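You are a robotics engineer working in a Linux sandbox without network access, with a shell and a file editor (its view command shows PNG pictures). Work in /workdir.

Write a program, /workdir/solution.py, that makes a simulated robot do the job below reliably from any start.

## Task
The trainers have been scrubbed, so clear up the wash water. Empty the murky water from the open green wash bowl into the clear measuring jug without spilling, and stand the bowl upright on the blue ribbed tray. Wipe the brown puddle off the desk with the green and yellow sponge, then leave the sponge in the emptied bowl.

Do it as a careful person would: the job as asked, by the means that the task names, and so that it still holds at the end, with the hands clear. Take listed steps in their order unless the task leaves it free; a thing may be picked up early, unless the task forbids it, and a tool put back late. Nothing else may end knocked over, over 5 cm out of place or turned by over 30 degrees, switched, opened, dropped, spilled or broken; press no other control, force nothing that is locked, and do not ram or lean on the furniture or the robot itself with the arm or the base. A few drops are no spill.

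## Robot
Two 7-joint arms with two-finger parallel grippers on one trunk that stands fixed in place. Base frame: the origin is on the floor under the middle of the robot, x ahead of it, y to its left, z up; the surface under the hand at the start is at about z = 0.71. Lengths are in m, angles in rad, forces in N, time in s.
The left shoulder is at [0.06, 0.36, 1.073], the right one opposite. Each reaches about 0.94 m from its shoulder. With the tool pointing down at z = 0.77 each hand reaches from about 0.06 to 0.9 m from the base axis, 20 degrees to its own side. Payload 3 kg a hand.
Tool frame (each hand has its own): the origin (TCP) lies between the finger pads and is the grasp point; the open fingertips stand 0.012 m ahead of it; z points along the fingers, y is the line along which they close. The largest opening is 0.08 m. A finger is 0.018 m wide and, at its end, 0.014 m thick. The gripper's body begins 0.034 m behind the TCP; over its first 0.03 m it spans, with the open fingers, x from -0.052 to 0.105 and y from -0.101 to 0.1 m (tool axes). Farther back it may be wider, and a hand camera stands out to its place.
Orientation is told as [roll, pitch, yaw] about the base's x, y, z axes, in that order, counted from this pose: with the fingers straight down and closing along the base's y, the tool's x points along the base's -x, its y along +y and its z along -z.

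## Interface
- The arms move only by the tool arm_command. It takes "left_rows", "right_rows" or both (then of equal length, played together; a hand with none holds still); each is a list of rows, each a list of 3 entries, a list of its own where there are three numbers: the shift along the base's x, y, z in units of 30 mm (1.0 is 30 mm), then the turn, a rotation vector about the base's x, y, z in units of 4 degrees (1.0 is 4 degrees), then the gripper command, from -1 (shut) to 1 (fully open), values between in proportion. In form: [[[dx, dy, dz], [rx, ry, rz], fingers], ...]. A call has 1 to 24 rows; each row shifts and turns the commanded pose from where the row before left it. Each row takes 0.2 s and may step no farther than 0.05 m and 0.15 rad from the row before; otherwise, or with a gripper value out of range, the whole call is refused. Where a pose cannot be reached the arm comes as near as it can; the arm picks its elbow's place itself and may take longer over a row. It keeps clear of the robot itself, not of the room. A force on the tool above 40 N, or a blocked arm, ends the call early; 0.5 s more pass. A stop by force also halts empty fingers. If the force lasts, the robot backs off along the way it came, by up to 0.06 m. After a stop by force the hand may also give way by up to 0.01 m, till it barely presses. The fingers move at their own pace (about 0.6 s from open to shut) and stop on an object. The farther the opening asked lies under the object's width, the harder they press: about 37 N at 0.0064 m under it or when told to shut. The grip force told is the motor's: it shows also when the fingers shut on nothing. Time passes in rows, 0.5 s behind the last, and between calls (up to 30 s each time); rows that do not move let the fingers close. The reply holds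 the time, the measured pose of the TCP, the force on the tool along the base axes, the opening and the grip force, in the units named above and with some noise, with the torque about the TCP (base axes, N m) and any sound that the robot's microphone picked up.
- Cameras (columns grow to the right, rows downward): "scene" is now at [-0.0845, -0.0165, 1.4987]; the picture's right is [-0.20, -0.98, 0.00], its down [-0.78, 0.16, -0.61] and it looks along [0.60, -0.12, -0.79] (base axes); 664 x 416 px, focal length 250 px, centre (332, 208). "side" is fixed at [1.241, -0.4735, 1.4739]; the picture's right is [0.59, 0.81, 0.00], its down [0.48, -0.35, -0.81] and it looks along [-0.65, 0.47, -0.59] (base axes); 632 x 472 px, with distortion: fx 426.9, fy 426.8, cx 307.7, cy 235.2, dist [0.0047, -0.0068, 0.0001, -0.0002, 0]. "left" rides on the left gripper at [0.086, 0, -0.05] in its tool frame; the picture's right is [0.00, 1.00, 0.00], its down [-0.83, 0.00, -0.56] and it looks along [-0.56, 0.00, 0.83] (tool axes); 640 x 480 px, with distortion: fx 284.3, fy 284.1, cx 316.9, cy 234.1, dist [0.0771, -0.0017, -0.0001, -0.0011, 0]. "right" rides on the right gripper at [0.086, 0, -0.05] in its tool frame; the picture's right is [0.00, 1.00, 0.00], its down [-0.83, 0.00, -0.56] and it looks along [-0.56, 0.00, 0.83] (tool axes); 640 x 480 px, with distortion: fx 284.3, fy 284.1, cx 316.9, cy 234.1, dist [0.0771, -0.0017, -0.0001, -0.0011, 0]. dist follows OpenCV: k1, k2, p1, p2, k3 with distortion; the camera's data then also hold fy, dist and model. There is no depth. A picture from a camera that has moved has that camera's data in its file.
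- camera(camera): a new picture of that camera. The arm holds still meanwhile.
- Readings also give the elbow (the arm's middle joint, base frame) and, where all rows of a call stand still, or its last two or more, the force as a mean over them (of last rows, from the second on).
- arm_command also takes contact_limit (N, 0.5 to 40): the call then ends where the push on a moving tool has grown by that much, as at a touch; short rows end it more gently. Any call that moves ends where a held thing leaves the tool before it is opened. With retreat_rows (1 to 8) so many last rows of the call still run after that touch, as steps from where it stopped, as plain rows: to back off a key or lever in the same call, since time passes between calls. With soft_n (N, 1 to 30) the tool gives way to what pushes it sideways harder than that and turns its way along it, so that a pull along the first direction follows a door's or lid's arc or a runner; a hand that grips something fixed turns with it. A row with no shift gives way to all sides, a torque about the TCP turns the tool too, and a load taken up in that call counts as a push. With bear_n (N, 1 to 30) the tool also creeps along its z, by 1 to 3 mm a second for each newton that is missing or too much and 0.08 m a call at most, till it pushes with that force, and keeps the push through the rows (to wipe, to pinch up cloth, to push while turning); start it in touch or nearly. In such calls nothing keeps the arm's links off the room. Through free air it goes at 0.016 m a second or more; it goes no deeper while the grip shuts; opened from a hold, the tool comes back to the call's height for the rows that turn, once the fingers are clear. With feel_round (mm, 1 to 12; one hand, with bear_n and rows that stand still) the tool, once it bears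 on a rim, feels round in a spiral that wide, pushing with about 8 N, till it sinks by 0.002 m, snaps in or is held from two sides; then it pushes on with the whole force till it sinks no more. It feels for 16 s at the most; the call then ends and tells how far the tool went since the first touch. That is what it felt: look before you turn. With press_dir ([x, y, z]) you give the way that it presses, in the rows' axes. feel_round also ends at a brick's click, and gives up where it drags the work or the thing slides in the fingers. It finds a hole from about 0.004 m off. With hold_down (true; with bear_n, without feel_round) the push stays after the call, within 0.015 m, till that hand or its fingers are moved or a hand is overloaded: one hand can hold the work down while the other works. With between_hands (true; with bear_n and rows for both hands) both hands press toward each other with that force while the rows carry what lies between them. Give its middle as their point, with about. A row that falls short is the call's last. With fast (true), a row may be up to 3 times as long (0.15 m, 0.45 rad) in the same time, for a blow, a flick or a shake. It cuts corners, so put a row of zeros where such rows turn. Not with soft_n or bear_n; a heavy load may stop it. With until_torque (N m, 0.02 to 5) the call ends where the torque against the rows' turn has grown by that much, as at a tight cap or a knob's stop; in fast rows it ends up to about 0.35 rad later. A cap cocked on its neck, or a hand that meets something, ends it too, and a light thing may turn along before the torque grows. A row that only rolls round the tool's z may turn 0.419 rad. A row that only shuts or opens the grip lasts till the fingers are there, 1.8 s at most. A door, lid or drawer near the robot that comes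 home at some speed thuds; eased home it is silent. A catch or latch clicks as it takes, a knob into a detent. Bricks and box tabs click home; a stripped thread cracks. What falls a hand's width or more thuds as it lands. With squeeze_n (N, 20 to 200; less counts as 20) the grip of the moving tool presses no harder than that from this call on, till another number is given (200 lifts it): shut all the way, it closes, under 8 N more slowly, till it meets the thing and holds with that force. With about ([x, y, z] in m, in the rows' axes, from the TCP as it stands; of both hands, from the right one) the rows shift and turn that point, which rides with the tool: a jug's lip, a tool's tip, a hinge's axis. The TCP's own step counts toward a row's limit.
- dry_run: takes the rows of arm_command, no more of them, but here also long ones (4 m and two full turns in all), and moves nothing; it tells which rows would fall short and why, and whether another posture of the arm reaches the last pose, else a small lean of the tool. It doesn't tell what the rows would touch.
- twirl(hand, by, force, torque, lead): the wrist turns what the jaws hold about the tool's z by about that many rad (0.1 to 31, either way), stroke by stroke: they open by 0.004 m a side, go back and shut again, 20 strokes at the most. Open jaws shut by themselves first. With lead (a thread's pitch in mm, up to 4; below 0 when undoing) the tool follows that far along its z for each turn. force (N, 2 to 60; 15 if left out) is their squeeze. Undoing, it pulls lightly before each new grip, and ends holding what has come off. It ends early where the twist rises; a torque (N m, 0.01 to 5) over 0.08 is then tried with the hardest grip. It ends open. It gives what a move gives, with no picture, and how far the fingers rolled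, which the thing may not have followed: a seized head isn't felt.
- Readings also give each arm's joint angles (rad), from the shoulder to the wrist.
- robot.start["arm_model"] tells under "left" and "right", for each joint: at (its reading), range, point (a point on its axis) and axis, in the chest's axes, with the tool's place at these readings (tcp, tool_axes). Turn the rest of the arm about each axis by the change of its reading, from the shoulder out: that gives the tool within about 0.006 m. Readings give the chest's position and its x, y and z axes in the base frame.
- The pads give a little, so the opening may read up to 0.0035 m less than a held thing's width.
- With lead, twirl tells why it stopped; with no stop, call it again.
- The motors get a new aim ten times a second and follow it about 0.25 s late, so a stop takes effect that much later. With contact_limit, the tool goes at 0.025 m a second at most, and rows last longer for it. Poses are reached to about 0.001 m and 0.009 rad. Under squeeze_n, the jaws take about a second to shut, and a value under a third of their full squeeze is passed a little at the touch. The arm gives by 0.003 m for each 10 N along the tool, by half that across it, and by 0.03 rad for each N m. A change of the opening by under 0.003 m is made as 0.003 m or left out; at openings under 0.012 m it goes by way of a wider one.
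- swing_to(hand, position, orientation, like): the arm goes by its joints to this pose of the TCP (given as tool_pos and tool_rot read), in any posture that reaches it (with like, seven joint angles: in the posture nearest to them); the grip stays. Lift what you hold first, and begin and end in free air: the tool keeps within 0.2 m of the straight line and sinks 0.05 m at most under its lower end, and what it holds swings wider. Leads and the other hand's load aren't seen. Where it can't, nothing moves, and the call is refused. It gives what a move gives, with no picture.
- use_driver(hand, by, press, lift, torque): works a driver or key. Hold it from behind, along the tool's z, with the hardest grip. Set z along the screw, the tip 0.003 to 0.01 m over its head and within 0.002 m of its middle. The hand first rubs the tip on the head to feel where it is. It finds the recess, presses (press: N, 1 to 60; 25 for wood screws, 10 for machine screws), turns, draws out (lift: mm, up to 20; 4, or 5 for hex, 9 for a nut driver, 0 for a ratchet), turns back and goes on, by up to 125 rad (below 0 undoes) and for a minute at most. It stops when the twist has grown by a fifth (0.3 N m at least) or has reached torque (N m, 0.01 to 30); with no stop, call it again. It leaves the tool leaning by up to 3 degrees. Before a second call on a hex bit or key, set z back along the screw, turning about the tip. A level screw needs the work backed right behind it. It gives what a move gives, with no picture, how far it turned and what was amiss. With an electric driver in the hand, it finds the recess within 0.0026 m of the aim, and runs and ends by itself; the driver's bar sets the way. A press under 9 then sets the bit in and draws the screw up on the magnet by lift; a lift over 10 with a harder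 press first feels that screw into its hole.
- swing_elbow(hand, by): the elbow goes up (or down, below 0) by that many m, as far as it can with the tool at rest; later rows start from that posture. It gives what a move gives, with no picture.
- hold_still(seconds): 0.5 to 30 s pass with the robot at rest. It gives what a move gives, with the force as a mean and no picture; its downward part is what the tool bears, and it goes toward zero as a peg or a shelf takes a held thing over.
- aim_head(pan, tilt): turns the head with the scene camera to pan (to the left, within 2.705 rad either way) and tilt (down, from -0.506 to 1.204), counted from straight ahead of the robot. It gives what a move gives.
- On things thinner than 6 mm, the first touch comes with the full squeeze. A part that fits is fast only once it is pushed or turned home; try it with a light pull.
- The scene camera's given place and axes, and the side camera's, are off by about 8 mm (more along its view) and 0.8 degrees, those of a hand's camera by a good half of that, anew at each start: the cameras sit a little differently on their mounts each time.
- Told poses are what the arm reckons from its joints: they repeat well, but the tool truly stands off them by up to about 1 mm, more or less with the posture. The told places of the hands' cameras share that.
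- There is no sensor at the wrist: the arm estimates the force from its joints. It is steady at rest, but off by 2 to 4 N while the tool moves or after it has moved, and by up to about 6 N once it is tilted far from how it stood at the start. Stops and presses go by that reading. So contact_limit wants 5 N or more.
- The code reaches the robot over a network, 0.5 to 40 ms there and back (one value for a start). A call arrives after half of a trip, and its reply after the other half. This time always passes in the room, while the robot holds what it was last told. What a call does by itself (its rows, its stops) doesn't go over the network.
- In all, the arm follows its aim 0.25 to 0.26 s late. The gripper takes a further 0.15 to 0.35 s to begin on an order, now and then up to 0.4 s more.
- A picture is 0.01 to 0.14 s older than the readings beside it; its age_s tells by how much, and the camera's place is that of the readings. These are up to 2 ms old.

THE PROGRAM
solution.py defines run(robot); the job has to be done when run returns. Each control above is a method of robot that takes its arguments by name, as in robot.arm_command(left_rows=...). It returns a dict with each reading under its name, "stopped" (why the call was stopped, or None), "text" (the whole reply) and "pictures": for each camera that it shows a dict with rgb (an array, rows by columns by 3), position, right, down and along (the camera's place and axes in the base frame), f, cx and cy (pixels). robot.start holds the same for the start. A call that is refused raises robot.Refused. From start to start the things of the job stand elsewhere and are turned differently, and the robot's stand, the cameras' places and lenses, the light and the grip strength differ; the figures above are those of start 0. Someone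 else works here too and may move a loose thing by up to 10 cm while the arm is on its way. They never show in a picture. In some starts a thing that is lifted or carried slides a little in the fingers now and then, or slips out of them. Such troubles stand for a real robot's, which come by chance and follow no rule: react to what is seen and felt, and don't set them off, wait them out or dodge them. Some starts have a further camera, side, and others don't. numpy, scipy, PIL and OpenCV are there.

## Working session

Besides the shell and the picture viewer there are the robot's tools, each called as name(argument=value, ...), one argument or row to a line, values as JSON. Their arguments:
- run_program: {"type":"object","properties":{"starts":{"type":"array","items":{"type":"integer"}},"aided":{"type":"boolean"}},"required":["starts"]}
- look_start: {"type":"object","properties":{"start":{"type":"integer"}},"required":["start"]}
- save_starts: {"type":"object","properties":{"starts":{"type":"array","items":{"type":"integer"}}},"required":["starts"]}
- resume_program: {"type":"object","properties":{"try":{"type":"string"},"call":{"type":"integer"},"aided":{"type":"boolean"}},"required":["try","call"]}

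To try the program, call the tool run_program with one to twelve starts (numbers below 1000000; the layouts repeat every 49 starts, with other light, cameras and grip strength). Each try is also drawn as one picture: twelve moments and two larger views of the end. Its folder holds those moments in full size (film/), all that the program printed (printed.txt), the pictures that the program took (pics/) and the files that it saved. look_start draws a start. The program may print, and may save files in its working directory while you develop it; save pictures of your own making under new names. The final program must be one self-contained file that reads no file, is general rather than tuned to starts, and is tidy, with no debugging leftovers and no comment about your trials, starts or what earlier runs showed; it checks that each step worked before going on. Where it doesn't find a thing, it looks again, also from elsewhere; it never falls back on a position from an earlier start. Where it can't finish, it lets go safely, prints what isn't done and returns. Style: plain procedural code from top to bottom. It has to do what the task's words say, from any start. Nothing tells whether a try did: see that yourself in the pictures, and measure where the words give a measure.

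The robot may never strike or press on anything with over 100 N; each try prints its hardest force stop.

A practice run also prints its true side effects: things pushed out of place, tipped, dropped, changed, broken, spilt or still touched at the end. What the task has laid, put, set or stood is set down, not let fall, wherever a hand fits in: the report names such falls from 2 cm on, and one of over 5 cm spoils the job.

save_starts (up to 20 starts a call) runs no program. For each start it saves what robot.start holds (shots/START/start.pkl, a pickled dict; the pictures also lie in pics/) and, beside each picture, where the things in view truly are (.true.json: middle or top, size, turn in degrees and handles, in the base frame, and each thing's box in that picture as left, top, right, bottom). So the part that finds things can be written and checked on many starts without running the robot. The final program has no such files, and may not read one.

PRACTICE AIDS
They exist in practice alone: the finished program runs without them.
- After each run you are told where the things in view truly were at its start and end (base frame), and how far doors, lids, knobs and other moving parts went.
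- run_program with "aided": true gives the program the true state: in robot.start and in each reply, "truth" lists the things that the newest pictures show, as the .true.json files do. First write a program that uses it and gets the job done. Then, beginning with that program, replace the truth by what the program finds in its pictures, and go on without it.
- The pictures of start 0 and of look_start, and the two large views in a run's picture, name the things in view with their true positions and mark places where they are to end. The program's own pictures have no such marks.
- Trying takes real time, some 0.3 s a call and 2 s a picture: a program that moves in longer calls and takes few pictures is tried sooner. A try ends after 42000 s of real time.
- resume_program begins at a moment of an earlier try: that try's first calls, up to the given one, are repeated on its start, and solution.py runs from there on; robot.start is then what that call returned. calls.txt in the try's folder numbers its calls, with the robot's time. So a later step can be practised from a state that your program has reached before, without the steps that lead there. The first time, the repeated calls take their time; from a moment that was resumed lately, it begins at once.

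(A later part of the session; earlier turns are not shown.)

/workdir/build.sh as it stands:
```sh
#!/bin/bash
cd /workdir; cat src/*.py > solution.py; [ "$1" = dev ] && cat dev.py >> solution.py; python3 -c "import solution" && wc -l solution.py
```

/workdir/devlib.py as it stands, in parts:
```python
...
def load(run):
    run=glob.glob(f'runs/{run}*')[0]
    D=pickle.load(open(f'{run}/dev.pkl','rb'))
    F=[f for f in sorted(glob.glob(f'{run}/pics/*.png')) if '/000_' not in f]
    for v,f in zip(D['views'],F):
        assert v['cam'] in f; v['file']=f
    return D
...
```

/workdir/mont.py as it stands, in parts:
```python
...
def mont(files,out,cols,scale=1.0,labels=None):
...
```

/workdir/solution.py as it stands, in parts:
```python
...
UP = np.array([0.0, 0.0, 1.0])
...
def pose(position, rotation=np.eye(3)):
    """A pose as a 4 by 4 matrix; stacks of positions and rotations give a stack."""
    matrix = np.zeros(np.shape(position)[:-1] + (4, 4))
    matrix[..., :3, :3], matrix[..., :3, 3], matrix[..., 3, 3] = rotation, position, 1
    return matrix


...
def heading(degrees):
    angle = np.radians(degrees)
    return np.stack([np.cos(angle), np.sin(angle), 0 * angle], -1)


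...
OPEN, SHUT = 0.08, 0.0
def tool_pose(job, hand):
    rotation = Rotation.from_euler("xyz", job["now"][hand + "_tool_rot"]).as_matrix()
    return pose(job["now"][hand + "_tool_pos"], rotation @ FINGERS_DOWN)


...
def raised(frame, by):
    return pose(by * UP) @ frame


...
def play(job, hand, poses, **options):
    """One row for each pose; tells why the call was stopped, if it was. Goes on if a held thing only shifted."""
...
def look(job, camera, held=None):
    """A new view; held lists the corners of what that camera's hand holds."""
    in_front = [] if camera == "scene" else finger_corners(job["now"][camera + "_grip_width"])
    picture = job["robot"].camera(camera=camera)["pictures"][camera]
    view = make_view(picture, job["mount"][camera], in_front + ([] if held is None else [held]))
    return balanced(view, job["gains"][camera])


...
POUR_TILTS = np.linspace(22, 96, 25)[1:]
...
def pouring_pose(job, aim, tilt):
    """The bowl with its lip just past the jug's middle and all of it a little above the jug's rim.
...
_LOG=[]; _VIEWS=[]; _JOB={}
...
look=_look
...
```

```bash
cd /workdir && cut -c1-260 runs/029_start124/log.txt; cat runs/029_start124/printed.txt; ls runs/029_start124/pics
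```

```text
== take_bowl 55.9
 extend 22 0.0s 2.08 [-0.38  0.78  0.2   1.73  0.14  0.67 -0.25]
 extend 30 0.1s 2.52 [-0.41  0.47  0.22  1.74  0.15  0.97 -0.2 ]
 extend 600 1.4s 2.97 [-0.3   0.37  0.35  1.93  0.14  0.87 -0.08]
 extend 60 0.2s 5.59 [ 0.77  0.74 -0.08  1.48 -1.3   1.81  0.67]
 extend 20 0.0s 1.99 [-0.18  0.59  0.09  2.21 -0.19  0.12 -1.5 ]
 extend 30 0.1s 2.61 [-0.29  0.18  0.23  2.25 -0.05  0.49 -1.6 ]
 extend 600 1.4s 3.88 [-0.1   0.15  0.17  2.24  0.29  0.69 -2.96]
 extend 60 0.2s 7.14 [ 0.79  1.08 -0.19  0.92 -1.09  2.12 -2.64]
  play left 16  t 63.3 [0.7277, 0.5088, 0.9411] [-13.0, 0.0, -6.0] F [-3.2, 2.1, 2.8] T [-0.09, -0.24, 0.18] w 0.048 0.1 q [-0.43, 0.6, 0.2, 1.54, 0.11, 1.09, -0.41]  
  play left 4  t 64.6 [0.7255, 0.4874, 0.8541] [-13.0, -0.0, -6.0] F [-2.8, 3.3, 0.7] T [-0.27, -0.26, 0.2] w 0.048 0.1 q [-0.4, 0.71, 0.19, 1.62, 0.11, 0.91, -0.42]  
LOOK 0 left take_bowl 64.6 | bowl [0.716, 0.396, 0.755] 0 -78.0 |  jug [0.69, 0.12, 0.782] 0 -27.0 | tray [0.37, -0.05, 0.717]  -90.0 | onge [0.618, -0.26, 0.726]  
   rim score 0.66
 find bowl 1 {'at': [0.7149, 0.3969]}
LOOK 1 scene seen_by_head 64.6 | bowl [0.716, 0.396, 0.755] 0 -78.0 |  jug [0.69, 0.12, 0.782] 0 -27.0 | tray [0.37, -0.05, 0.717]  -90.0 | onge [0.618, -0.26, 0.726]  
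   rim score 0.56
 find jug 1 {'at': [0.6748, 0.135]}
  play left 3  t 65.8 [0.7234, 0.4823, 0.82] [-13.0, -0.0, -6.0] F [-1.9, 1.3, 0.6] T [0.05, -0.11, -0.02] w 0.048 0.2 q [-0.39, 0.76, 0.19, 1.62, 0.11, 0.85, -0.42]  
  play left 23 {'contact_limit': 6} t 70.9 [0.7238, 0.4708, 0.7762] [-13.0, 0.0, -6.0] F [0.1, 1.5, 1.4] T [-0.08, -0.03, 0.17] w 0.048 0.0 q [-0.37, 0.84, 0.19, 1.61, 0.11, 0.78, -0.42]  
  play left 5  t 73.2 [0.7236, 0.4708, 0.7762] [-14.0, -0.0, -6.0] F [0.1, 1.7, 2.4] T [-0.45, 0.1, 0.12] w 0.0043 43.7 q [-0.38, 0.84, 0.2, 1.61, 0.12, 0.78, -0.43]  
LOOK 2 left lift_bowl 73.2 | bowl [0.716, 0.396, 0.755] 0 -78.0 |  jug [0.69, 0.12, 0.782] 0 -27.0 | tray [0.37, -0.05, 0.717]  -90.0 | onge [0.618, -0.26, 0.726]  
  play left 3  t 74.4 [0.7229, 0.4714, 0.8059] [-13.0, -0.0, -6.0] F [0.3, 1.4, 0.8] T [-0.23, -0.08, 0.11] w 0.004 44.2 q [-0.37, 0.78, 0.19, 1.64, 0.11, 0.81, -0.41]  
LOOK 3 left lift_bowl 74.4 | bowl [0.714, 0.39, 0.755] 0 -79.0 |  jug [0.69, 0.12, 0.782] 0 -27.0 | tray [0.37, -0.05, 0.717]  -90.0 | onge [0.618, -0.26, 0.726]  
 slide_in_fingers slide 29 roll -2.0
  play left 22 {'contact_limit': 6} t 76.1 [0.7227, 0.4722, 0.8061] [-13.0, 0.0, -6.0] F [-0.5, 0.9, 0.4] T [-0.22, -0.09, 0.18] w 0.004 44.2 q [-0.37, 0.78, 0.19, 1.64, 0.11, 0.82, -0.41] stopped in row 4 (left hand): the force on the tool changed by as much 
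  play left 5  t 78.0 [0.7226, 0.4712, 0.8048] [-12.0, 0.0, -6.0] F [-1.2, 1.2, 1.6] T [-0.09, -0.18, 0.09] w 0.048 0.0 q [-0.36, 0.78, 0.18, 1.64, 0.1, 0.81, -0.41]  
  play left 6  t 79.7 [0.7248, 0.4883, 0.883] [-12.0, 0.0, -6.0] F [-2.1, 2.5, -0.5] T [-0.31, -0.22, 0.13] w 0.048 0.0 q [-0.39, 0.65, 0.18, 1.62, 0.11, 0.95, -0.41]  
  play left 3  t 80.8 [0.7248, 0.4884, 0.854] [-13.0, 0.0, -6.0] F [-1.7, 2.9, 0.7] T [-0.19, -0.1, 0.11] w 0.048 0.2 q [-0.39, 0.7, 0.18, 1.62, 0.12, 0.91, -0.42]  
  play left 6  t 82.5 [0.7275, 0.5087, 0.9404] [-13.0, -0.0, -6.0] F [-1.5, 1.7, 0.8] T [-0.13, -0.21, -0.09] w 0.048 0.1 q [-0.42, 0.6, 0.18, 1.55, 0.13, 1.08, -0.43]  
== look_again 82.5
 extend 1 0.0s 1.42 [-0.28 -0.42  0.33  2.33  0.15  0.96 -0.03]
  play left 14  t 85.8 [0.5402, 0.3199, 1.1602] [-0.0, -14.0, -0.0] F [0.0, 1.8, 1.8] T [-0.04, 0.08, -0.18] w 0.08 0.0 q [-0.26, -0.41, 0.31, 2.32, 0.14, 0.97, -0.03]  
LOOK 4 left views_from 85.8 | bowl [0.714, 0.391, 0.755] 0 -79.0 |  jug [0.69, 0.12, 0.782] 0 -27.0 | tray [0.37, -0.05, 0.717]  -90.0 | onge [0.618, -0.26, 0.726]  
 extend 1 0.0s 0.21 [-0.25 -0.35  0.4   2.2   0.11  1.    0.1 ]
  play left 3  t 87.2 [0.5603, 0.2667, 1.1802] [0.0, -15.0, 0.0] F [0.2, 2.9, 0.1] T [-0.21, 0.11, -0.16] w 0.08 0.0 q [-0.25, -0.35, 0.4, 2.21, 0.11, 1.0, 0.11]  
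LOOK 5 left views_from 87.2 | bowl [0.714, 0.391, 0.755] 0 -79.0 |  jug [0.69, 0.12, 0.782] 0 -27.0 | tray [0.37, -0.05, 0.717]  -90.0 | onge [0.618, -0.26, 0.726]  
 extend 1 0.0s 0.54 [-0.24 -0.24  0.39  2.09  0.12  1.51  0.11]
  play left 7  t 89.1 [0.4898, 0.2676, 1.1399] [0.0, 14.0, -0.0] F [0.3, 1.7, 0.7] T [0.0, 0.03, 0.15] w 0.08 0.1 q [-0.23, -0.23, 0.39, 2.09, 0.12, 1.51, 0.11]  
LOOK 6 left views_from 89.1 | bowl [0.714, 0.391, 0.755] 0 -79.0 |  jug [0.69, 0.12, 0.782] 0 -27.0 | tray [0.37, -0.05, 0.717]  -90.0 | onge [0.618, -0.26, 0.726]  
 extend 1 0.0s 0.21 [-0.26 -0.33  0.31  2.21  0.11  1.49 -0.  ]
  play left 3  t 90.3 [0.4649, 0.3197, 1.1301] [-0.0, 14.0, -0.0] F [0.6, -0.4, 0.3] T [0.1, 0.04, -0.01] w 0.08 0.2 q [-0.3, -0.34, 0.35, 2.22, 0.12, 1.48, -0.02]  
LOOK 7 left views_from 90.3 | bowl [0.714, 0.391, 0.755] 0 -79.0 |  jug [0.69, 0.12, 0.782] 0 -27.0 | tray [0.37, -0.05, 0.717]  -90.0 | onge [0.618, -0.26, 0.726]  
 extend 1 0.0s 1.09 [-0.22 -0.62  0.05  2.45  0.03  1.3  -0.98]
  play left 10  t 92.8 [0.4193, 0.4198, 1.15] [0.0, 0.0, -45.0] F [-1.1, 2.5, -0.6] T [-0.18, -0.19, 0.03] w 0.08 0.2 q [-0.21, -0.62, 0.04, 2.46, 0.02, 1.3, -0.97]  
   rim score 0.83
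 find bowl 4 {'at': [0.7141, 0.3914]}
   rim score 0.61
 find jug 4 {'at': [0.6762, 0.1265]}
 extend 22 0.0s 2.0 [-0.25  0.77  0.06  1.74  0.3   0.68 -0.34]
 extend 30 0.1s 2.45 [-0.24  0.46  0.03  1.75  0.26  0.98 -0.26]
 extend 600 1.3s 2.99 [-0.12  0.35  0.16  1.92  0.23  0.88 -0.13]
 extend 60 0.2s 5.53 [ 0.91  0.76 -0.27  1.48 -1.2   1.73  0.65]
 extend 19 0.0s 1.85 [-0.05  0.58 -0.    2.21 -0.26  0.13 -1.16]
 extend 30 0.1s 2.47 [-0.15  0.17  0.13  2.25 -0.13  0.5  -1.28]
 extend 600 1.4s 4.24 [ 0.11  0.15 -0.05  2.23  0.34  0.7  -3.  ]
 extend 60 0.2s 7.77 [ 0.73  1.07 -0.07  0.92 -1.18  2.16 -2.62]
  play left 15  t 100.7 [0.726, 0.5042, 0.941] [-13.0, 0.0, -6.0] F [-1.6, 0.6, 0.9] T [0.01, -0.15, 0.21] w 0.048 0.1 q [-0.26, 0.59, 0.0, 1.56, 0.23, 1.1, -0.48]  
  play left 4  t 102.0 [0.7241, 0.4837, 0.8539] [-13.0, -0.0, -6.0] F [-1.3, 1.7, 1.7] T [-0.07, -0.06, 0.06] w 0.048 0.0 q [-0.24, 0.69, 0.02, 1.62, 0.26, 0.92, -0.5]  
LOOK 8 left take_bowl 102.0 | bowl [0.714, 0.391, 0.755] 0 -79.0 |  jug [0.69, 0.12, 0.782] 0 -27.0 | tray [0.37, -0.05, 0.717]  -90.0 | onge [0.618, -0.26, 0.726]  
   rim score 0.66
 find bowl 1 {'at': [0.7138, 0.3919]}
LOOK 9 scene seen_by_head 102.0 | bowl [0.714, 0.391, 0.755] 0 -79.0 |  jug [0.69, 0.12, 0.782] 0 -27.0 | tray [0.37, -0.05, 0.717]  -90.0 | onge [0.618, -0.26, 0.726]  
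   rim score 0.56
 find jug 1 {'at': [0.6744, 0.1356]}
  play left 3  t 103.1 [0.7229, 0.4764, 0.8188] [-13.0, -0.0, -6.0] F [-1.6, 2.0, 1.7] T [-0.15, -0.15, 0.14] w 0.048 0.0 q [-0.24, 0.74, 0.03, 1.63, 0.26, 0.86, -0.52]  
  play left 23 {'contact_limit': 6} t 108.2 [0.7199, 0.4671, 0.7758] [-13.0, -0.0, -6.0] F [-0.8, 1.7, 0.3] T [-0.06, 0.03, 0.14] w 0.048 0.0 q [-0.23, 0.82, 0.04, 1.63, 0.27, 0.78, -0.52]  
  play left 5  t 110.1 [0.7204, 0.4672, 0.7761] [-14.0, 0.0, -6.0] F [-0.5, -1.2, 2.3] T [-0.52, 0.17, 0.26] w 0.0043 43.9 q [-0.24, 0.82, 0.04, 1.62, 0.27, 0.8, -0.52]  
LOOK 10 left lift_bowl 110.1 | bowl [0.712, 0.393, 0.755] 0 -81.0 |  jug [0.69, 0.12, 0.782] 0 -27.0 | tray [0.37, -0.05, 0.717]  -90.0 | onge [0.618, -0.26, 0.726]  
  play left 3  t 111.2 [0.7218, 0.4673, 0.8049] [-12.0, -0.0, -6.0] F [-0.6, 2.0, -5.7] T [0.13, -0.13, -0.07] w 0.004 44.3 q [-0.22, 0.76, 0.02, 1.65, 0.25, 0.81, -0.49]  
LOOK 11 left lift_bowl 111.2 | bowl [0.714, 0.394, 0.78] 3 -81.0 |  jug [0.69, 0.12, 0.782] 0 -27.0 | tray [0.37, -0.05, 0.717]  -90.0 | onge [0.618, -0.26, 0.726]  
 slide_in_fingers slide 0 roll 0.0
  play left 3  t 112.8 [0.7221, 0.4667, 0.8328] [-13.0, 0.0, -6.0] F [-0.8, 1.4, -6.7] T [0.25, -0.08, -0.08] w 0.004 43.6 q [-0.23, 0.71, 0.03, 1.65, 0.26, 0.87, -0.49]  
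LOOK 12 left lift_bowl 112.8 | bowl [0.714, 0.392, 0.81] 1 -81.0 |  jug [0.69, 0.12, 0.782] 0 -27.0 | tray [0.37, -0.05, 0.717]  -90.0 | onge [0.618, -0.26, 0.726]  
 slide_in_fingers slide 0 roll 0.0
  play left 3  t 114.3 [0.7209, 0.4666, 0.8583] [-13.0, 0.0, -6.0] F [0.1, 1.3, -6.4] T [0.21, -0.01, -0.19] w 0.004 43.5 q [-0.23, 0.66, 0.03, 1.66, 0.25, 0.91, -0.48]  
LOOK 13 left lift_bowl 114.3 | bowl [0.713, 0.392, 0.835] 1 -81.0 |  jug [0.69, 0.12, 0.782] 0 -27.0 | tray [0.37, -0.05, 0.717]  -90.0 | onge [0.618, -0.26, 0.726]  
 slide_in_fingers slide 2 roll 1.0
  play left 3  t 115.8 [0.7218, 0.4667, 0.8857] [-13.0, 0.0, -6.0] F [-2.4, 0.5, -4.4] T [0.46, -0.35, 0.01] w 0.004 43.6 q [-0.23, 0.62, 0.03, 1.65, 0.25, 0.96, -0.46]  
LOOK 14 left lift_bowl 115.8 | bowl [0.714, 0.392, 0.863] 1 -81.0 |  jug [0.69, 0.12, 0.782] 0 -27.0 | tray [0.37, -0.05, 0.717]  -90.0 | onge [0.618, -0.26, 0.726]  
 slide_in_fingers slide 0 roll 0.0
  play left 3  t 117.3 [0.7222, 0.4664, 0.9156] [-13.0, 0.0, -6.0] F [-2.9, 1.6, -5.6] T [0.23, -0.28, 0.09] w 0.004 44.3 q [-0.23, 0.58, 0.03, 1.65, 0.24, 1.0, -0.44]  
LOOK 15 left lift_bowl 117.3 | bowl [0.715, 0.392, 0.893] 1 -80.0 |  jug [0.69, 0.12, 0.782] 0 -27.0 | tray [0.37, -0.05, 0.717]  -90.0 | onge [0.618, -0.26, 0.726]  
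 slide_in_fingers slide 0 roll 0.0
  play left 4  t 119.1 [0.7212, 0.4663, 0.9534] [-13.0, -0.0, -6.0] F [-2.9, 1.1, -5.9] T [0.21, -0.35, 0.02] w 0.004 43.9 q [-0.23, 0.52, 0.02, 1.63, 0.23, 1.07, -0.44]  
LOOK 16 left lift_bowl 119.1 | bowl [0.713, 0.392, 0.93] 2 -81.0 |  jug [0.69, 0.12, 0.782] 0 -27.0 | tray [0.37, -0.05, 0.717]  -90.0 | onge [0.618, -0.26, 0.726]  
 slide_in_fingers slide 0 roll 0.0
== pour 119.1
 extend 39 0.1s 0.52 [-0.06  0.58  0.12  1.54  0.17  1.1  -0.41]
 extend 13 0.0s 3.03 [ 0.91  0.76 -0.27  1.48 -1.2   1.73  0.65]
  play left 17  t 123.5 [0.7444, 0.3044, 0.952] [-13.0, 0.0, -20.0] F [-1.2, 2.4, -4.1] T [0.09, -0.13, 0.0] w 0.0037 44.1 q [-0.06, 0.59, 0.12, 1.54, 0.17, 1.1, -0.4]  
LOOK 17 scene seen_by_head 123.5 | bowl [0.717, 0.234, 0.927] 2 -98.0 |  jug [0.69, 0.12, 0.782] 0 -27.0 | tray [0.37, -0.05, 0.717]  -90.0 | onge [0.618, -0.26, 0.726]  
   rim score 0.53
 find jug 1 {'at': [0.6749, 0.135]}
LOOK 18 left line_up_with_jug 123.5 | bowl [0.717, 0.234, 0.927] 2 -98.0 |  jug [0.69, 0.12, 0.782] 0 -27.0 | tray [0.37, -0.05, 0.717]  -90.0 | onge [0.618, -0.26, 0.726]  
 slide_in_fingers slide 3 roll -1.0
  play left 6  t 125.7 [0.7269, 0.2576, 0.9333] [-13.0, 0.0, -21.0] F [-1.7, 2.4, -4.3] T [0.12, -0.11, 0.04] w 0.0037 43.9 q [-0.02, 0.56, 0.14, 1.63, 0.18, 1.02, -0.35]  
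  play left 10  t 128.2 [0.7256, 0.2558, 0.9752] [9.0, -0.0, -21.0] F [0.2, 1.7, -3.9] T [0.14, -0.02, -0.11] w 0.0037 44.0 q [0.18, 0.46, 0.0, 1.7, -0.19, 0.97, -0.07]  
LOOK 19 scene seen_by_head 128.2 | bowl [0.703, 0.2, 0.924] 23 -98.0 |  jug [0.69, 0.12, 0.782] 0 -27.0 | tray [0.37, -0.05, 0.717]  -90.0 | onge [0.618, -0.26, 0.726]  
   rim score 0.50
 find jug 1 {'at': [0.6744, 0.1334]}
LOOK 20 left line_up_with_jug 128.2 | bowl [0.704, 0.199, 0.924] 23 -98.0 |  jug [0.69, 0.12, 0.782] 0 -27.0 | tray [0.37, -0.05, 0.717]  -90.0 | onge [0.618, -0.26, 0.726]  
 slide_in_fingers slide 5 roll -2.0
  play left 3  t 129.8 [0.7254, 0.2541, 0.9802] [9.0, 2.0, -20.0] F [-0.6, 2.0, -4.0] T [0.21, -0.14, -0.24] w 0.0037 43.5 q [0.19, 0.47, 0.0, 1.65, -0.19, 1.04, -0.06]  
  play left 24  t 135.1 [0.6773, 0.1258, 1.0268] [83.0, 0.0, -19.0] F [4.6, 4.1, 5.4] T [-0.4, 0.26, 0.13] w 0.0031 43.9 q [0.85, 0.73, -0.22, 1.48, -1.15, 1.71, 0.64]  
  play left 3  t 136.2 [0.6719, 0.1114, 1.0265] [89.0, 0.0, -19.0] F [4.8, 2.7, 5.5] T [-0.35, 0.22, 0.18] w 0.0031 43.8 q [0.89, 0.78, -0.24, 1.43, -1.19, 1.78, 0.64]  
  play left 24  t 144.0 [0.7274, 0.2595, 0.9398] [-14.0, 2.0, -21.0] F [-1.1, 3.7, 3.3] T [-0.31, 0.21, 0.08] w 0.0031 44.5 q [-0.01, 0.58, 0.13, 1.58, 0.17, 1.09, -0.34]  
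  play left 4  t 145.3 [0.744, 0.304, 0.9504] [-12.0, 0.0, -21.0] F [-0.2, 1.8, -2.2] T [-0.13, 0.01, 0.03] w 0.0031 44.3 q [-0.06, 0.58, 0.12, 1.54, 0.16, 1.09, -0.4]  
LOOK 21 left pour 145.3 | bowl [0.72, 0.229, 0.911] 7 -100.0 |  jug [0.69, 0.12, 0.782] 0 -27.0 | tray [0.37, -0.05, 0.717]  -90.0 | onge [0.618, -0.26, 0.726]  
 slide_in_fingers slide 17 roll -6.0
 water 0.00
== stand_bowl 145.3
 extend 0 0.0s
== put_back 145.3
  play left 8  t 148.0 [0.7436, 0.3036, 1.0302] [-12.0, 0.0, -21.0] F [-1.6, 1.4, -1.6] T [-0.02, -0.12, -0.01] w 0.0031 44.3 q [-0.06, 0.51, 0.12, 1.45, 0.16, 1.26, -0.37]  
  play left 7  t 149.9 [0.7447, 0.3046, 1.0297] [-13.0, -0.0, -6.0] F [-1.4, 0.2, -0.6] T [0.06, -0.06, -0.02] w 0.0031 44.3 q [-0.04, 0.47, 0.09, 1.52, 0.2, 1.16, -0.16]  
  play left 18  t 154.0 [0.7218, 0.4665, 0.9526] [-13.0, 0.0, -6.0] F [-1.8, 1.8, -1.1] T [-0.13, -0.15, 0.11] w 0.0031 44.0 q [-0.23, 0.53, 0.02, 1.62, 0.23, 1.08, -0.43]  
  play left 4  t 155.3 [0.7221, 0.4661, 0.916] [-13.0, 0.0, -6.0] F [-3.1, 2.5, 0.4] T [-0.08, -0.21, 0.26] w 0.0031 44.2 q [-0.23, 0.58, 0.03, 1.64, 0.24, 1.01, -0.45]  
  play left 3  t 156.4 [0.7218, 0.4671, 0.8853] [-13.0, 0.0, -6.0] F [-1.0, 1.3, -1.4] T [-0.16, -0.11, 0.09] w 0.0031 44.1 q [-0.23, 0.62, 0.03, 1.65, 0.24, 0.95, -0.45]  
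  play left 8  t 158.5 [0.7213, 0.4667, 0.8064] [-13.0, -0.0, -6.0] F [-1.9, -0.7, -1.3] T [0.16, -0.19, 0.14] w 0.0031 44.1 q [-0.24, 0.76, 0.04, 1.65, 0.26, 0.82, -0.5]  
  play left 3  t 159.6 [0.7219, 0.4662, 0.7974] [-13.0, 0.0, -6.0] F [-0.9, 0.3, 3.5] T [-0.08, 0.23, 0.18] w 0.0031 43.9 q [-0.24, 0.78, 0.04, 1.63, 0.26, 0.82, -0.5]  
  play left 13 {'contact_limit': 6} t 161.0 [0.7225, 0.4668, 0.796] [-14.0, 0.0, -6.0] F [-0.8, -0.3, 1.1] T [-0.2, 0.08, 0.1] w 0.0031 43.5 q [-0.24, 0.79, 0.04, 1.62, 0.26, 0.83, -0.5] stopped in row 5 (left hand): the force on the tool changed by as much 
  play left 5  t 163.3 [0.7218, 0.4661, 0.7955] [-13.0, -0.0, -6.0] F [-0.4, 0.4, -1.5] T [-0.08, 0.1, 0.0] w 0.0477 0.1 q [-0.24, 0.78, 0.04, 1.63, 0.26, 0.81, -0.5]  
  play left 8  t 165.4 [0.7239, 0.4934, 0.9125] [-13.0, -0.0, -6.0] F [-0.9, 1.8, -1.2] T [-0.12, 0.02, -0.07] w 0.0477 0.0 q [-0.27, 0.61, 0.03, 1.6, 0.24, 1.03, -0.49]  
The bowl slid in the fingers; water may have been spilt
Not done: standing the bowl on the tray, wiping up the puddle, leaving the sponge in the bowl; the tray is out of reach
043_scene.json
043_scene.png
047_left.json
047_left.png
048_scene.json
048_scene.png
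053_left.json
053_left.png
055_left.json
055_left.png
064_left.json
064_left.png
066_left.json
066_left.png
069_left.json
069_left.png
071_left.json
071_left.png
076_left.json
076_left.png
077_scene.json
077_scene.png
082_left.json
082_left.png
084_left.json
084_left.png
086_left.json
086_left.png
089_left.json
089_left.png
091_left.json
091_left.png
093_left.json
093_left.png
095_left.json
095_left.png
099_scene.json
099_scene.png
100_left.json
100_left.png
103_scene.json
103_scene.png
104_left.json
104_left.png
113_left.json
113_left.png
```

```bash
cd /workdir && ls runs/029_start124/film; cat mont.py; python3 -c "
from mont import mont
r='runs/029_start124/pics/'
mont([r+'099_scene.png',r+'103_scene.png',r+'100_left.png',r+'104_left.png',r+'113_left.png',r+'064_left.png'],'v/a.png',3) if False else None
"; grep -n "" runs/029_start124/calls.txt | sed -n 100,116p | cut -c1-200
```

```text
00_0s.png
01_12s.png
02_33s.png
03_48s.png
04_63s.png
05_76s.png
06_89s.png
07_108s.png
08_124s.png
09_128s.png
10_154s.png
11_165s.png
import sys,cv2,numpy as np
def mont(files,out,cols,scale=1.0,labels=None):
    ims=[]
    for k,f in enumerate(files):
        im=cv2.imread(f) if isinstance(f,str) else f.copy()
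        if im is None: im=np.zeros((100,100,3),np.uint8)
        if scale!=1: im=cv2.resize(im,None,fx=scale,fy=scale,interpolation=cv2.INTER_AREA if scale<1 else cv2.INTER_CUBIC)
        cv2.putText(im,str(labels[k]) if labels else (f[-28:] if isinstance(f,str) else str(k)),(3,14),0,0.5,(0,255,255),1)
        ims.append(im)
    h=max(i.shape[0] for i in ims);w=max(i.shape[1] for i in ims)
    rows=(len(ims)+cols-1)//cols
    M=np.zeros((rows*h,cols*w,3),np.uint8)
    for k,im in enumerate(ims):
        M[k//cols*h:k//cols*h+im.shape[0],k%cols*w:k%cols*w+im.shape[1]]=im
    cv2.imwrite(out,M)
if __name__=='__main__':
    mont(sys.argv[4:],sys.argv[1],int(sys.argv[2]),float(sys.argv[3]))
100:100 158.5 s arm_command
101:101 159.6 s arm_command
102:102 161.0 s arm_command
103:103 163.3 s arm_command
104:104 165.4 s arm_command
```

```bash
cd /workdir && r=runs/029_start124; python3 mont.py v/a.png 3 0.8 $r/pics/103_scene.png $r/pics/104_left.png $r/pics/113_left.png $r/pics/064_left.png $r/film/09_128s.png $r/film/10_154s.png
```

```text
(no output)
```

View /workdir/v/a.png

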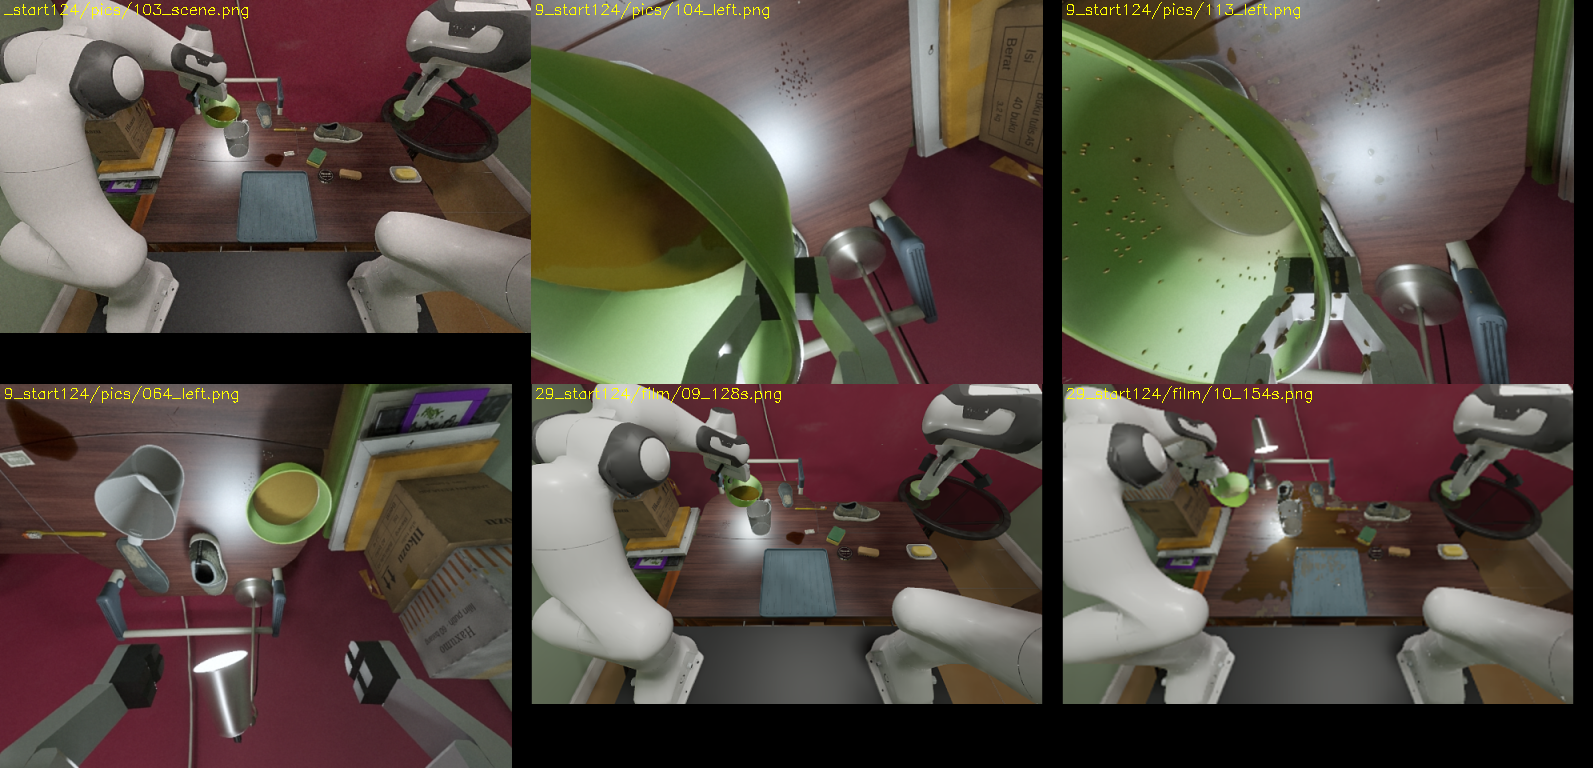

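```bash
cd /workdir && grep -n "" runs/029_start124/calls.txt | sed -n 80,92p | cut -c1-200
cat > mkpour.py <<'E'
import sys,pickle,base64,glob,os,numpy as np
run=glob.glob('runs/029*')[0]
D=pickle.load(open(run+'/dev.pkl','rb')); J=D['job']
keep={k:J[k] for k in('mount','gains','clutter','puddle','head offset','jug','tray','meant grip')}
keep['grip']=D['views'][21]['used']
os.system('./build.sh dev')
open('solution.py','a').write(f"""
import base64
def run(robot):
    job={{"robot":robot,"now":robot.start,"opening":{{"left":SHUT,"right":OPEN}},"way back":{{}},"poured":False}}
    job.update(_pk.loads(base64.b64decode({base64.b64encode(pickle.dumps(keep))!r})))
    aim=(np.degrees(np.arctan2(job["jug"]["at"][1], job["jug"]["at"][0] + 0.08))-120,0)
    up={float(sys.argv[1])}
    def tilt(ts):
        play(job,'left',[raised(pouring_pose(job,aim,t),up)@job['grip'] for t in ts])
    def tell():
        look(job,'left'); print(_LOG[-2][:200]); print(_LOG[-1][:200])
    tilt([22]*3)
    tilt(POUR_TILTS); tell()
    tilt(np.linspace(96,102,4)[1:]); robot.hold_still(seconds=2.0)
    tilt(np.linspace(102,0,25)[1:]); tell()
""")
E
python3 mkpour.py 0.015
```

```text
80:80 119.6 s dry_run
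81:81 123.5 s arm_command
82:82 123.5 s camera
83:83 123.6 s camera
84:84 125.7 s arm_command
85:85 128.2 s arm_command
86:86 128.2 s camera
87:87 128.2 s camera
88:88 129.8 s arm_command
89:89 135.1 s arm_command
90:90 136.2 s arm_command
91:91 138.7 s hold_still
92:92 144.0 s arm_command
1306 solution.py
```

resume_program(
  try="029_start124",
  call=87,
  aided=true,
)

```text
start 124: the program ran to its end; ended at 146 s after 7 calls; force stops 0; side effects: spilled 94 ml or g; bowl is still touched; sponge was laid on the spill, not wiped over it; something was spilt; picture: runs/030_start124/film.png
truly, at the start (base frame, m): wash bowl middle [0.716, 0.396, 0.755], turned -78.0 degrees; measuring jug middle [0.69, 0.12, 0.782], turned -27.0 degrees; drying tray top [0.37, -0.05, 0.717], turned -90.0 degrees; sponge middle [0.618, -0.26, 0.726]; lamp head middle [0.978, 0.264, 1.054], turned to 0.1 degrees (shut 0.0, open 30.0); black tin lid middle [0.508, -0.285, 0.727], turned -90.0 degrees
truly, at the end (base frame, m): wash bowl middle [0.701, 0.191, 0.938], turned -96.0 degrees; measuring jug middle [0.69, 0.12, 0.782], turned -27.0 degrees; drying tray top [0.37, -0.05, 0.717], turned -90.0 degrees; sponge middle [0.618, -0.26, 0.726]; lamp head middle [0.978, 0.264, 1.054], turned to 0.1 degrees (shut 0.0, open 30.0); left trainer middle [0.96, 0.191, 0.763], turned 1.0 degrees; lamp switch middle [1.028, 0.285, 1.127], turned to 60.0 degrees (shut 0.0, open 60.0); left insole middle [0.915, -0.009, 0.712], turned 8.0 degrees; right insole middle [0.919, -0.018, 0.716], turned 6.0 degrees; nail brush middle [0.51, -0.395, 0.727], turned -102.0 degrees; desk lamp middle [1.104, 0.323, 0.909], turned -90.0 degrees; insole ball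 middle [1.005, 0.002, 0.712], turned to -0.0 degrees (shut -50.0, open 65.0)
truly, parts that move: lamp head turns from 0 (shut) to 30 (open) degrees: 0.1 at the start, 0.1 to 0.1 on the way, 0.1 at the end; lamp switch turns from 0 (shut) to 60 (open) degrees: 60 at the start, 60 to 60 on the way, 60 at the end; insole ball turns from -50 (shut) to 65 (open) degrees: -0 at the start, -0 to -0 on the way, -0 at the end; insole ball turns from -50 (shut) to 65 (open) degrees: -0 at the start, -0 to -0 on the way, -0 at the end; insole ball turns from -50 (shut) to 65 (open) degrees: -0 at the start, -0 to -0 on the way, -0 at the end
  play left 24  t 136.6 [0.678, 0.127, 1.0423] [83.0, -0.0, -19.0] F [5.3, 2.2, 4.6] T [-0.31, 0.17, 0.22] w 0.0037 43.7 q [0.84, 0.7, -0.21, 1.48, -1.16, 1.72, 0.63]  
LOOK 0 left tell 136.6 | bowl [0.684, 0.146, 0.972] 98 7.0 |  jug [0.69, 0.12, 0.782] 0 -27.0 | tray [0.37, -0.05, 0.717]  -90.0 | onge [0.618, -0.26, 0.726]  
  play left 24  t 145.5 [0.7282, 0.2579, 0.9517] [-13.0, 2.0, -21.0] F [0.2, 3.1, -0.8] T [-0.27, 0.01, 0.06] w 0.0037 44.1 q [-0.0, 0.56, 0.13, 1.57, 0.16, 1.11, -0.34]  
LOOK 1 left tell 145.5 | bowl [0.701, 0.191, 0.938] 2 -96.0 |  jug [0.69, 0.12, 0.782] 0 -27.0 | tray [0.37, -0.05, 0.717]  -90.0 | onge [0.618, -0.26, 0.726]
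```

```bash
cd /workdir && r=runs/030_start124; ls $r/pics $r/film; python3 mont.py v/a.png 2 1.0 $r/pics/*left.png $r/film/11* $r/film/10*
```

```text
runs/030_start124/film:
00_51s.png
01_63s.png
02_71s.png
03_79s.png
04_85s.png
05_92s.png
06_110s.png
07_116s.png
08_125s.png
09_137s.png
10_146s.png
11_146s.png

runs/030_start124/pics:
106_left.json
106_left.png
110_left.json
110_left.png
115_left.json
115_left.png
```

View /workdir/v/a.png

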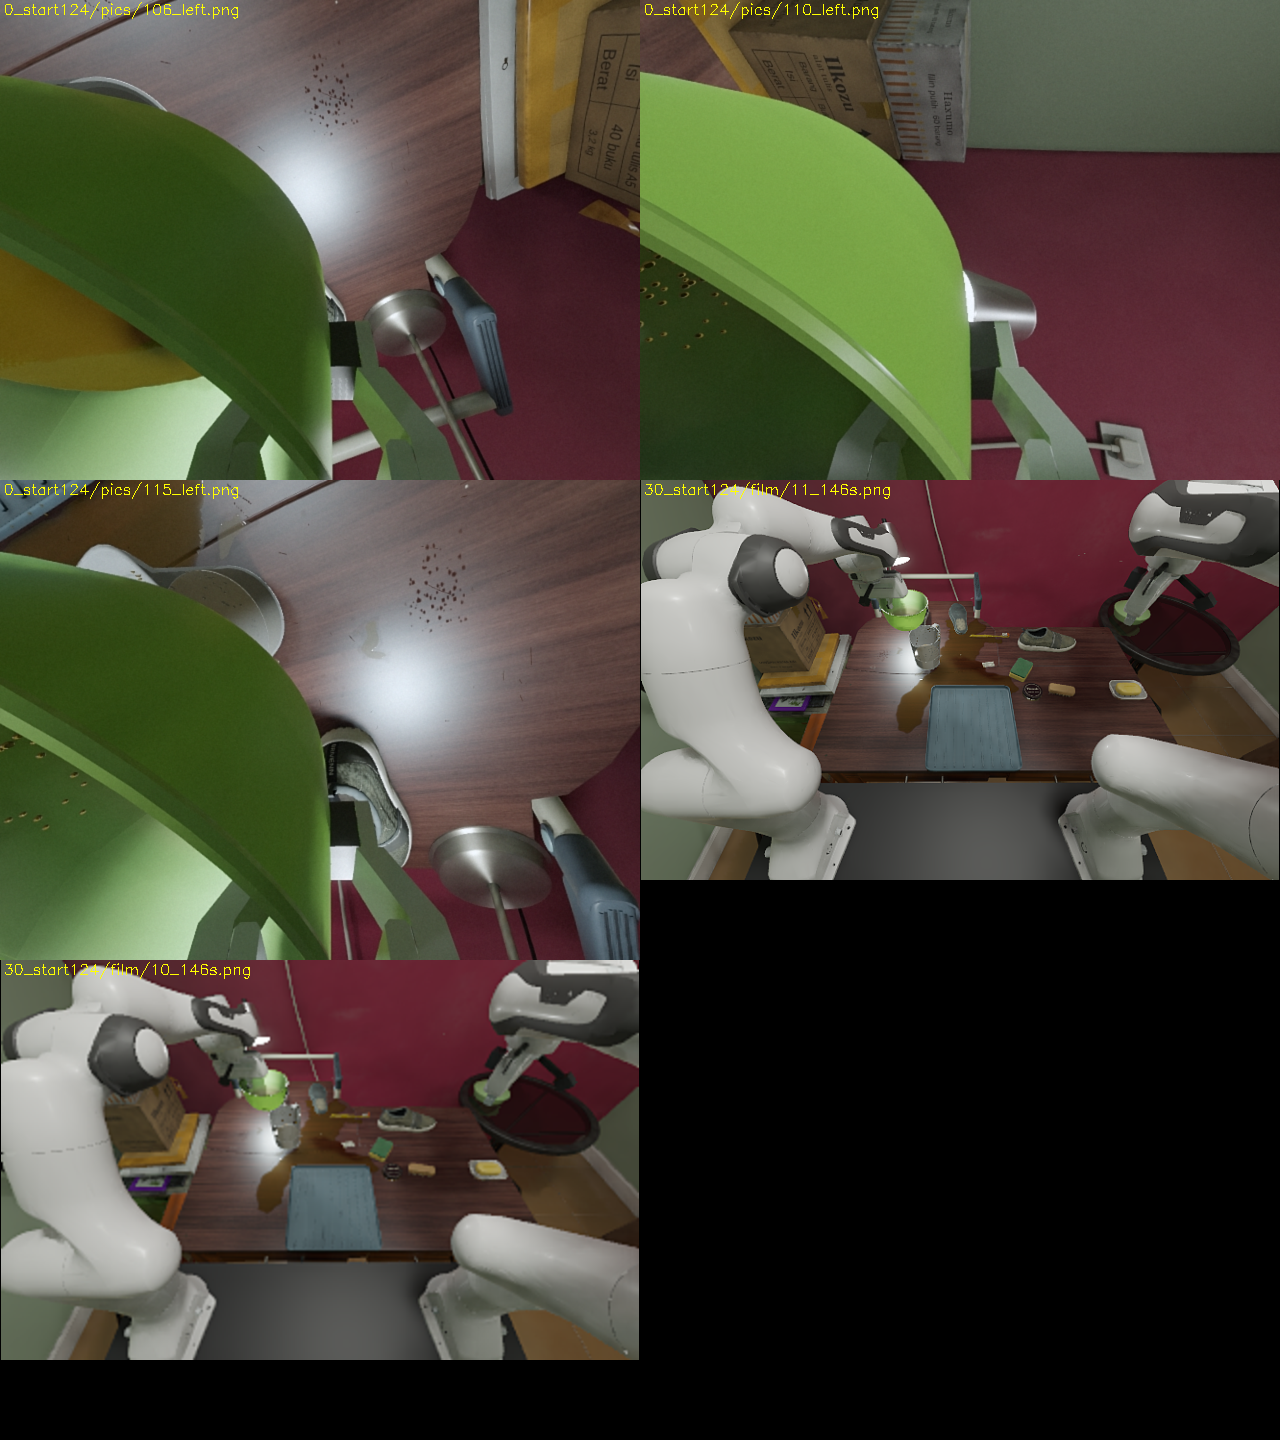

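```bash
cd /workdir; grep -n -A14 "== pour" runs/027_start124/log.txt | cut -c1-170; grep -n "" runs/027_start124/calls.txt | sed -n 55,72p | cut -c1-100; cat body_pour.py | head -60
```

```text
109:== pour 82.8
110- extend 39 0.1s 0.51 [-0.2   0.6   0.29  1.54  0.06  1.09 -0.35]
111- extend 13 0.0s 3.01 [ 0.78  0.74 -0.09  1.48 -1.29  1.8   0.67]
112-  play left 17  t 87.2 [0.744, 0.3044, 0.953] [-13.0, -0.0, -21.0] F [-0.1, 3.6, -5.4] T [0.0, 0.03, 0.04] w 0.004 43.9 q [-0.2, 0.6, 0.28, 1.55, 0.07, 1.09, -0.35]  
113-LOOK 24 scene seen_by_head 87.2 | bowl [0.718, 0.234, 0.926] 2 -96.0 |  jug [0.69, 0.12, 0.782] 0 -27.0 | tray [0.37, -0.05, 0.717]  -90.0 | onge [0.618, -0.26, 0.726
114-   rim score 0.51
115- find jug 1 {'at': [0.6735, 0.1359]}
116-LOOK 25 left line_up_with_jug 87.2 | bowl [0.718, 0.234, 0.926] 2 -96.0 |  jug [0.69, 0.12, 0.782] 0 -27.0 | tray [0.37, -0.05, 0.717]  -90.0 | onge [0.618, -0.26, 0.
117- slide_in_fingers slide 5 roll -1.0
118-  play left 6  t 89.4 [0.7275, 0.2586, 0.9375] [-13.0, 1.0, -21.0] F [0.5, 2.3, -5.4] T [0.23, 0.13, 0.18] w 0.004 43.4 q [-0.14, 0.58, 0.29, 1.61, 0.06, 1.04, -0.29]
119-  play left 10  t 91.9 [0.7254, 0.2546, 0.9805] [9.0, 1.0, -20.0] F [0.3, 1.4, -4.4] T [0.21, -0.13, -0.18] w 0.004 44.1 q [0.05, 0.47, 0.17, 1.66, -0.27, 1.03, -0.01
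120-LOOK 26 scene seen_by_head 91.9 | bowl [0.704, 0.198, 0.927] 23 -95.0 |  jug [0.69, 0.12, 0.782] 0 -27.0 | tray [0.37, -0.05, 0.717]  -90.0 | onge [0.618, -0.26, 0.72
121-   rim score 0.48
122- find jug 1 {'at': [0.674, 0.134]}
123-LOOK 27 left line_up_with_jug 91.9 | bowl [0.704, 0.198, 0.927] 23 -95.0 |  jug [0.69, 0.12, 0.782] 0 -27.0 | tray [0.37, -0.05, 0.717]  -90.0 | onge [0.618, -0.26, 0
55:55 82.8 s camera
56:56 83.3 s dry_run
57:57 87.2 s arm_command
58:58 87.2 s camera
59:59 87.3 s camera
60:60 89.4 s arm_command
61:61 91.9 s arm_command
62:62 91.9 s camera
63:63 92.0 s camera
64:64 97.8 s arm_command
65:65 98.9 s arm_command
66:66 101.4 s hold_still
67:67 106.7 s arm_command
68:68 108.0 s arm_command
69:69 108.0 s camera
70:70 112.4 s arm_command
71:71 116.1 s arm_command
72:72 116.1 s camera
PROF=np.array([[0.0825,0],[0.0805,0.004],[0.074,0.035],[0.069,0.058],[0.063,0.075],[0.052,0.089]])
def run(robot):
    S['r']=robot.start
    b=np.array([0.808,0.349,0.799]); j=np.array([0.4376,0.189,0.855])
    Rg=ry(-13)@rz(-90)@R0; z=Rg[:,2]
    pg=b+[-0.0805,0,0]+0.022*z
    tool=lambda c,B:(c+B@(pg-b),B@Rg)
    B=rz(90); u=B[:,0]
    def at(th):
        Bt=B@ry(th); t=np.radians(th)
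        H=0.012+np.max(PROF[:,1]*np.cos(t)-(0.0825-PROF[:,0])*np.sin(t))
        return tool(j+np.interp(th,[45,75],[D0,D1])*u+[0,0,H]-0.0825*Bt[:,0],Bt)
    move(robot,'left',*at(0),-1,v=0.01)
    path(robot,'left',[at(t) for t in np.linspace(0,22,13)[1:]],-1)
    ts=np.arange(22,100,RATE)[1:]
    for i in range(0,len(ts),24):
        path(robot,'left',[at(t) for t in ts[i:i+24]],-1)
        if i<len(ts)*0.55: look(robot,'right')
    hold(robot,'left',2)
    path(robot,'left',[at(t) for t in np.linspace(100,0,25)[1:]],-1); hold(robot,'left',2);look(robot,'right')
    move(robot,'left',[0.4,0.3,1.15],pose('left')[1],-1)
    move(robot,'right',[0.55,0.1,1.0],rz(180)@ry(10)@R0,1); look(robot,'right')
```

```bash
cd /workdir && cat > mkpour.py <<'E'
# usage: mkpour.py RUN LOOK_AFTER_POUR OFF FWD UP [RATE]
import sys,pickle,base64,glob,os,numpy as np
run=glob.glob(f'runs/{sys.argv[1]}*')[0]
D=pickle.load(open(run+'/dev.pkl','rb')); J=D['job']
keep={k:J[k] for k in('mount','gains','head offset','jug','tray','meant grip')}
keep['grip']=[v for v in D['views'] if v['who']=='pour'][0]['used']
os.system('./build.sh dev')
open('solution.py','a').write(f"""
import base64
def run(robot):
    job={{"robot":robot,"now":robot.start,"opening":{{"left":SHUT,"right":OPEN}},"way back":{{}},"poured":False}}
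    job.update(_pk.loads(base64.b64decode({base64.b64encode(pickle.dumps(keep))!r})))
    bowl=tool_pose(job,'left')@np.linalg.inv(job['grip'])
    aim=(np.degrees(np.arctan2(bowl[1,2],bowl[0,2])),0)
    fwd,up,rows={float(sys.argv[2])},{float(sys.argv[3])},{int(sys.argv[4]) if len(sys.argv)>4 else 24}
    def tilt(ts):
        play(job,'left',[pose(up*UP+fwd*heading(aim[0]))@pouring_pose(job,aim,t)@job['grip'] for t in ts])
    tilt([22]*4)
    tilt(22+np.arange(1,25)*74/rows if rows>=24 else np.linspace(22,96,rows+1)[1:])
    if rows>24: tilt(22+np.arange(25,rows+1)*74/rows)
    tilt(np.linspace(96,102,4)[1:]); robot.hold_still(seconds=2.0)
    tilt(np.linspace(102,0,25)[1:]); print(aim,job['now']['left_grip_width'])
""")
E
python3 mkpour.py 027_start124 0.008 0
```

```text
1306 solution.py
```

resume_program(
  try="027_start124",
  call=63,
)

```text
start 124: the program ran to its end; ended at 108 s after 5 calls; force stops 0; side effects: spilled 9 ml or g; bowl is still touched; sponge was laid on the spill, not wiped over it; picture: runs/031_start124/film.png
truly, at the start (base frame, m): wash bowl middle [0.716, 0.396, 0.755], turned -78.0 degrees; measuring jug middle [0.69, 0.12, 0.782], turned -27.0 degrees; drying tray top [0.37, -0.05, 0.717], turned -90.0 degrees; sponge middle [0.618, -0.26, 0.726]; lamp head middle [0.978, 0.264, 1.054], turned to 0.1 degrees (shut 0.0, open 30.0); black tin lid middle [0.508, -0.285, 0.727], turned -90.0 degrees
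truly, at the end (base frame, m): wash bowl middle [0.696, 0.18, 0.91], turned -95.0 degrees; measuring jug middle [0.69, 0.12, 0.782], turned -27.0 degrees; drying tray top [0.37, -0.05, 0.717], turned -90.0 degrees; sponge middle [0.618, -0.26, 0.726]; lamp head middle [0.978, 0.264, 1.054], turned to 0.1 degrees (shut 0.0, open 30.0); left trainer middle [0.96, 0.191, 0.763], turned 1.0 degrees; lamp switch middle [1.028, 0.285, 1.127], turned to 60.0 degrees (shut 0.0, open 60.0); left insole middle [0.915, -0.009, 0.712], turned 8.0 degrees; right insole middle [0.919, -0.018, 0.716], turned 6.0 degrees; nail brush middle [0.51, -0.395, 0.727], turned -102.0 degrees; desk lamp middle [1.104, 0.323, 0.909], turned -90.0 degrees; insole ball middle [1.005, 0.002, 0.712], turned to -0.0 degrees (shut -50.0, open 65.0); insole ball middle [1.009, -0.007, 0.716], turned to -0.0 degrees (shut -50.0, open 65.0); sticker middle [0.662, -0.13, 0.71], turned -81.0 degrees
truly, parts that move: lamp head turns from 0 (shut) to 30 (open) degrees: 0.1 at the start, 0.1 to 0.1 on the way, 0.1 at the end; left desk drawer slides from 0 (shut) to 260 (open) mm: 0 at the start, 0 to 0 on the way, 0 at the end; lamp switch turns from 0 (shut) to 60 (open) degrees: 60 at the start, 60 to 60 on the way, 60 at the end; insole ball turns from -50 (shut) to 65 (open) degrees: -0 at the start, -0 to -0 on the way, -0 at the end; insole ball turns from -50 (shut) to 65 (open) degrees: -0 at the start, -0 to -0 on the way, -0 at the end
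(np.float64(-109.84391284230148), 0) 0.0037
```

```bash
cd /workdir; python3 mkpour.py 027_start124 -0.016 0
```

```text
1306 solution.py
```

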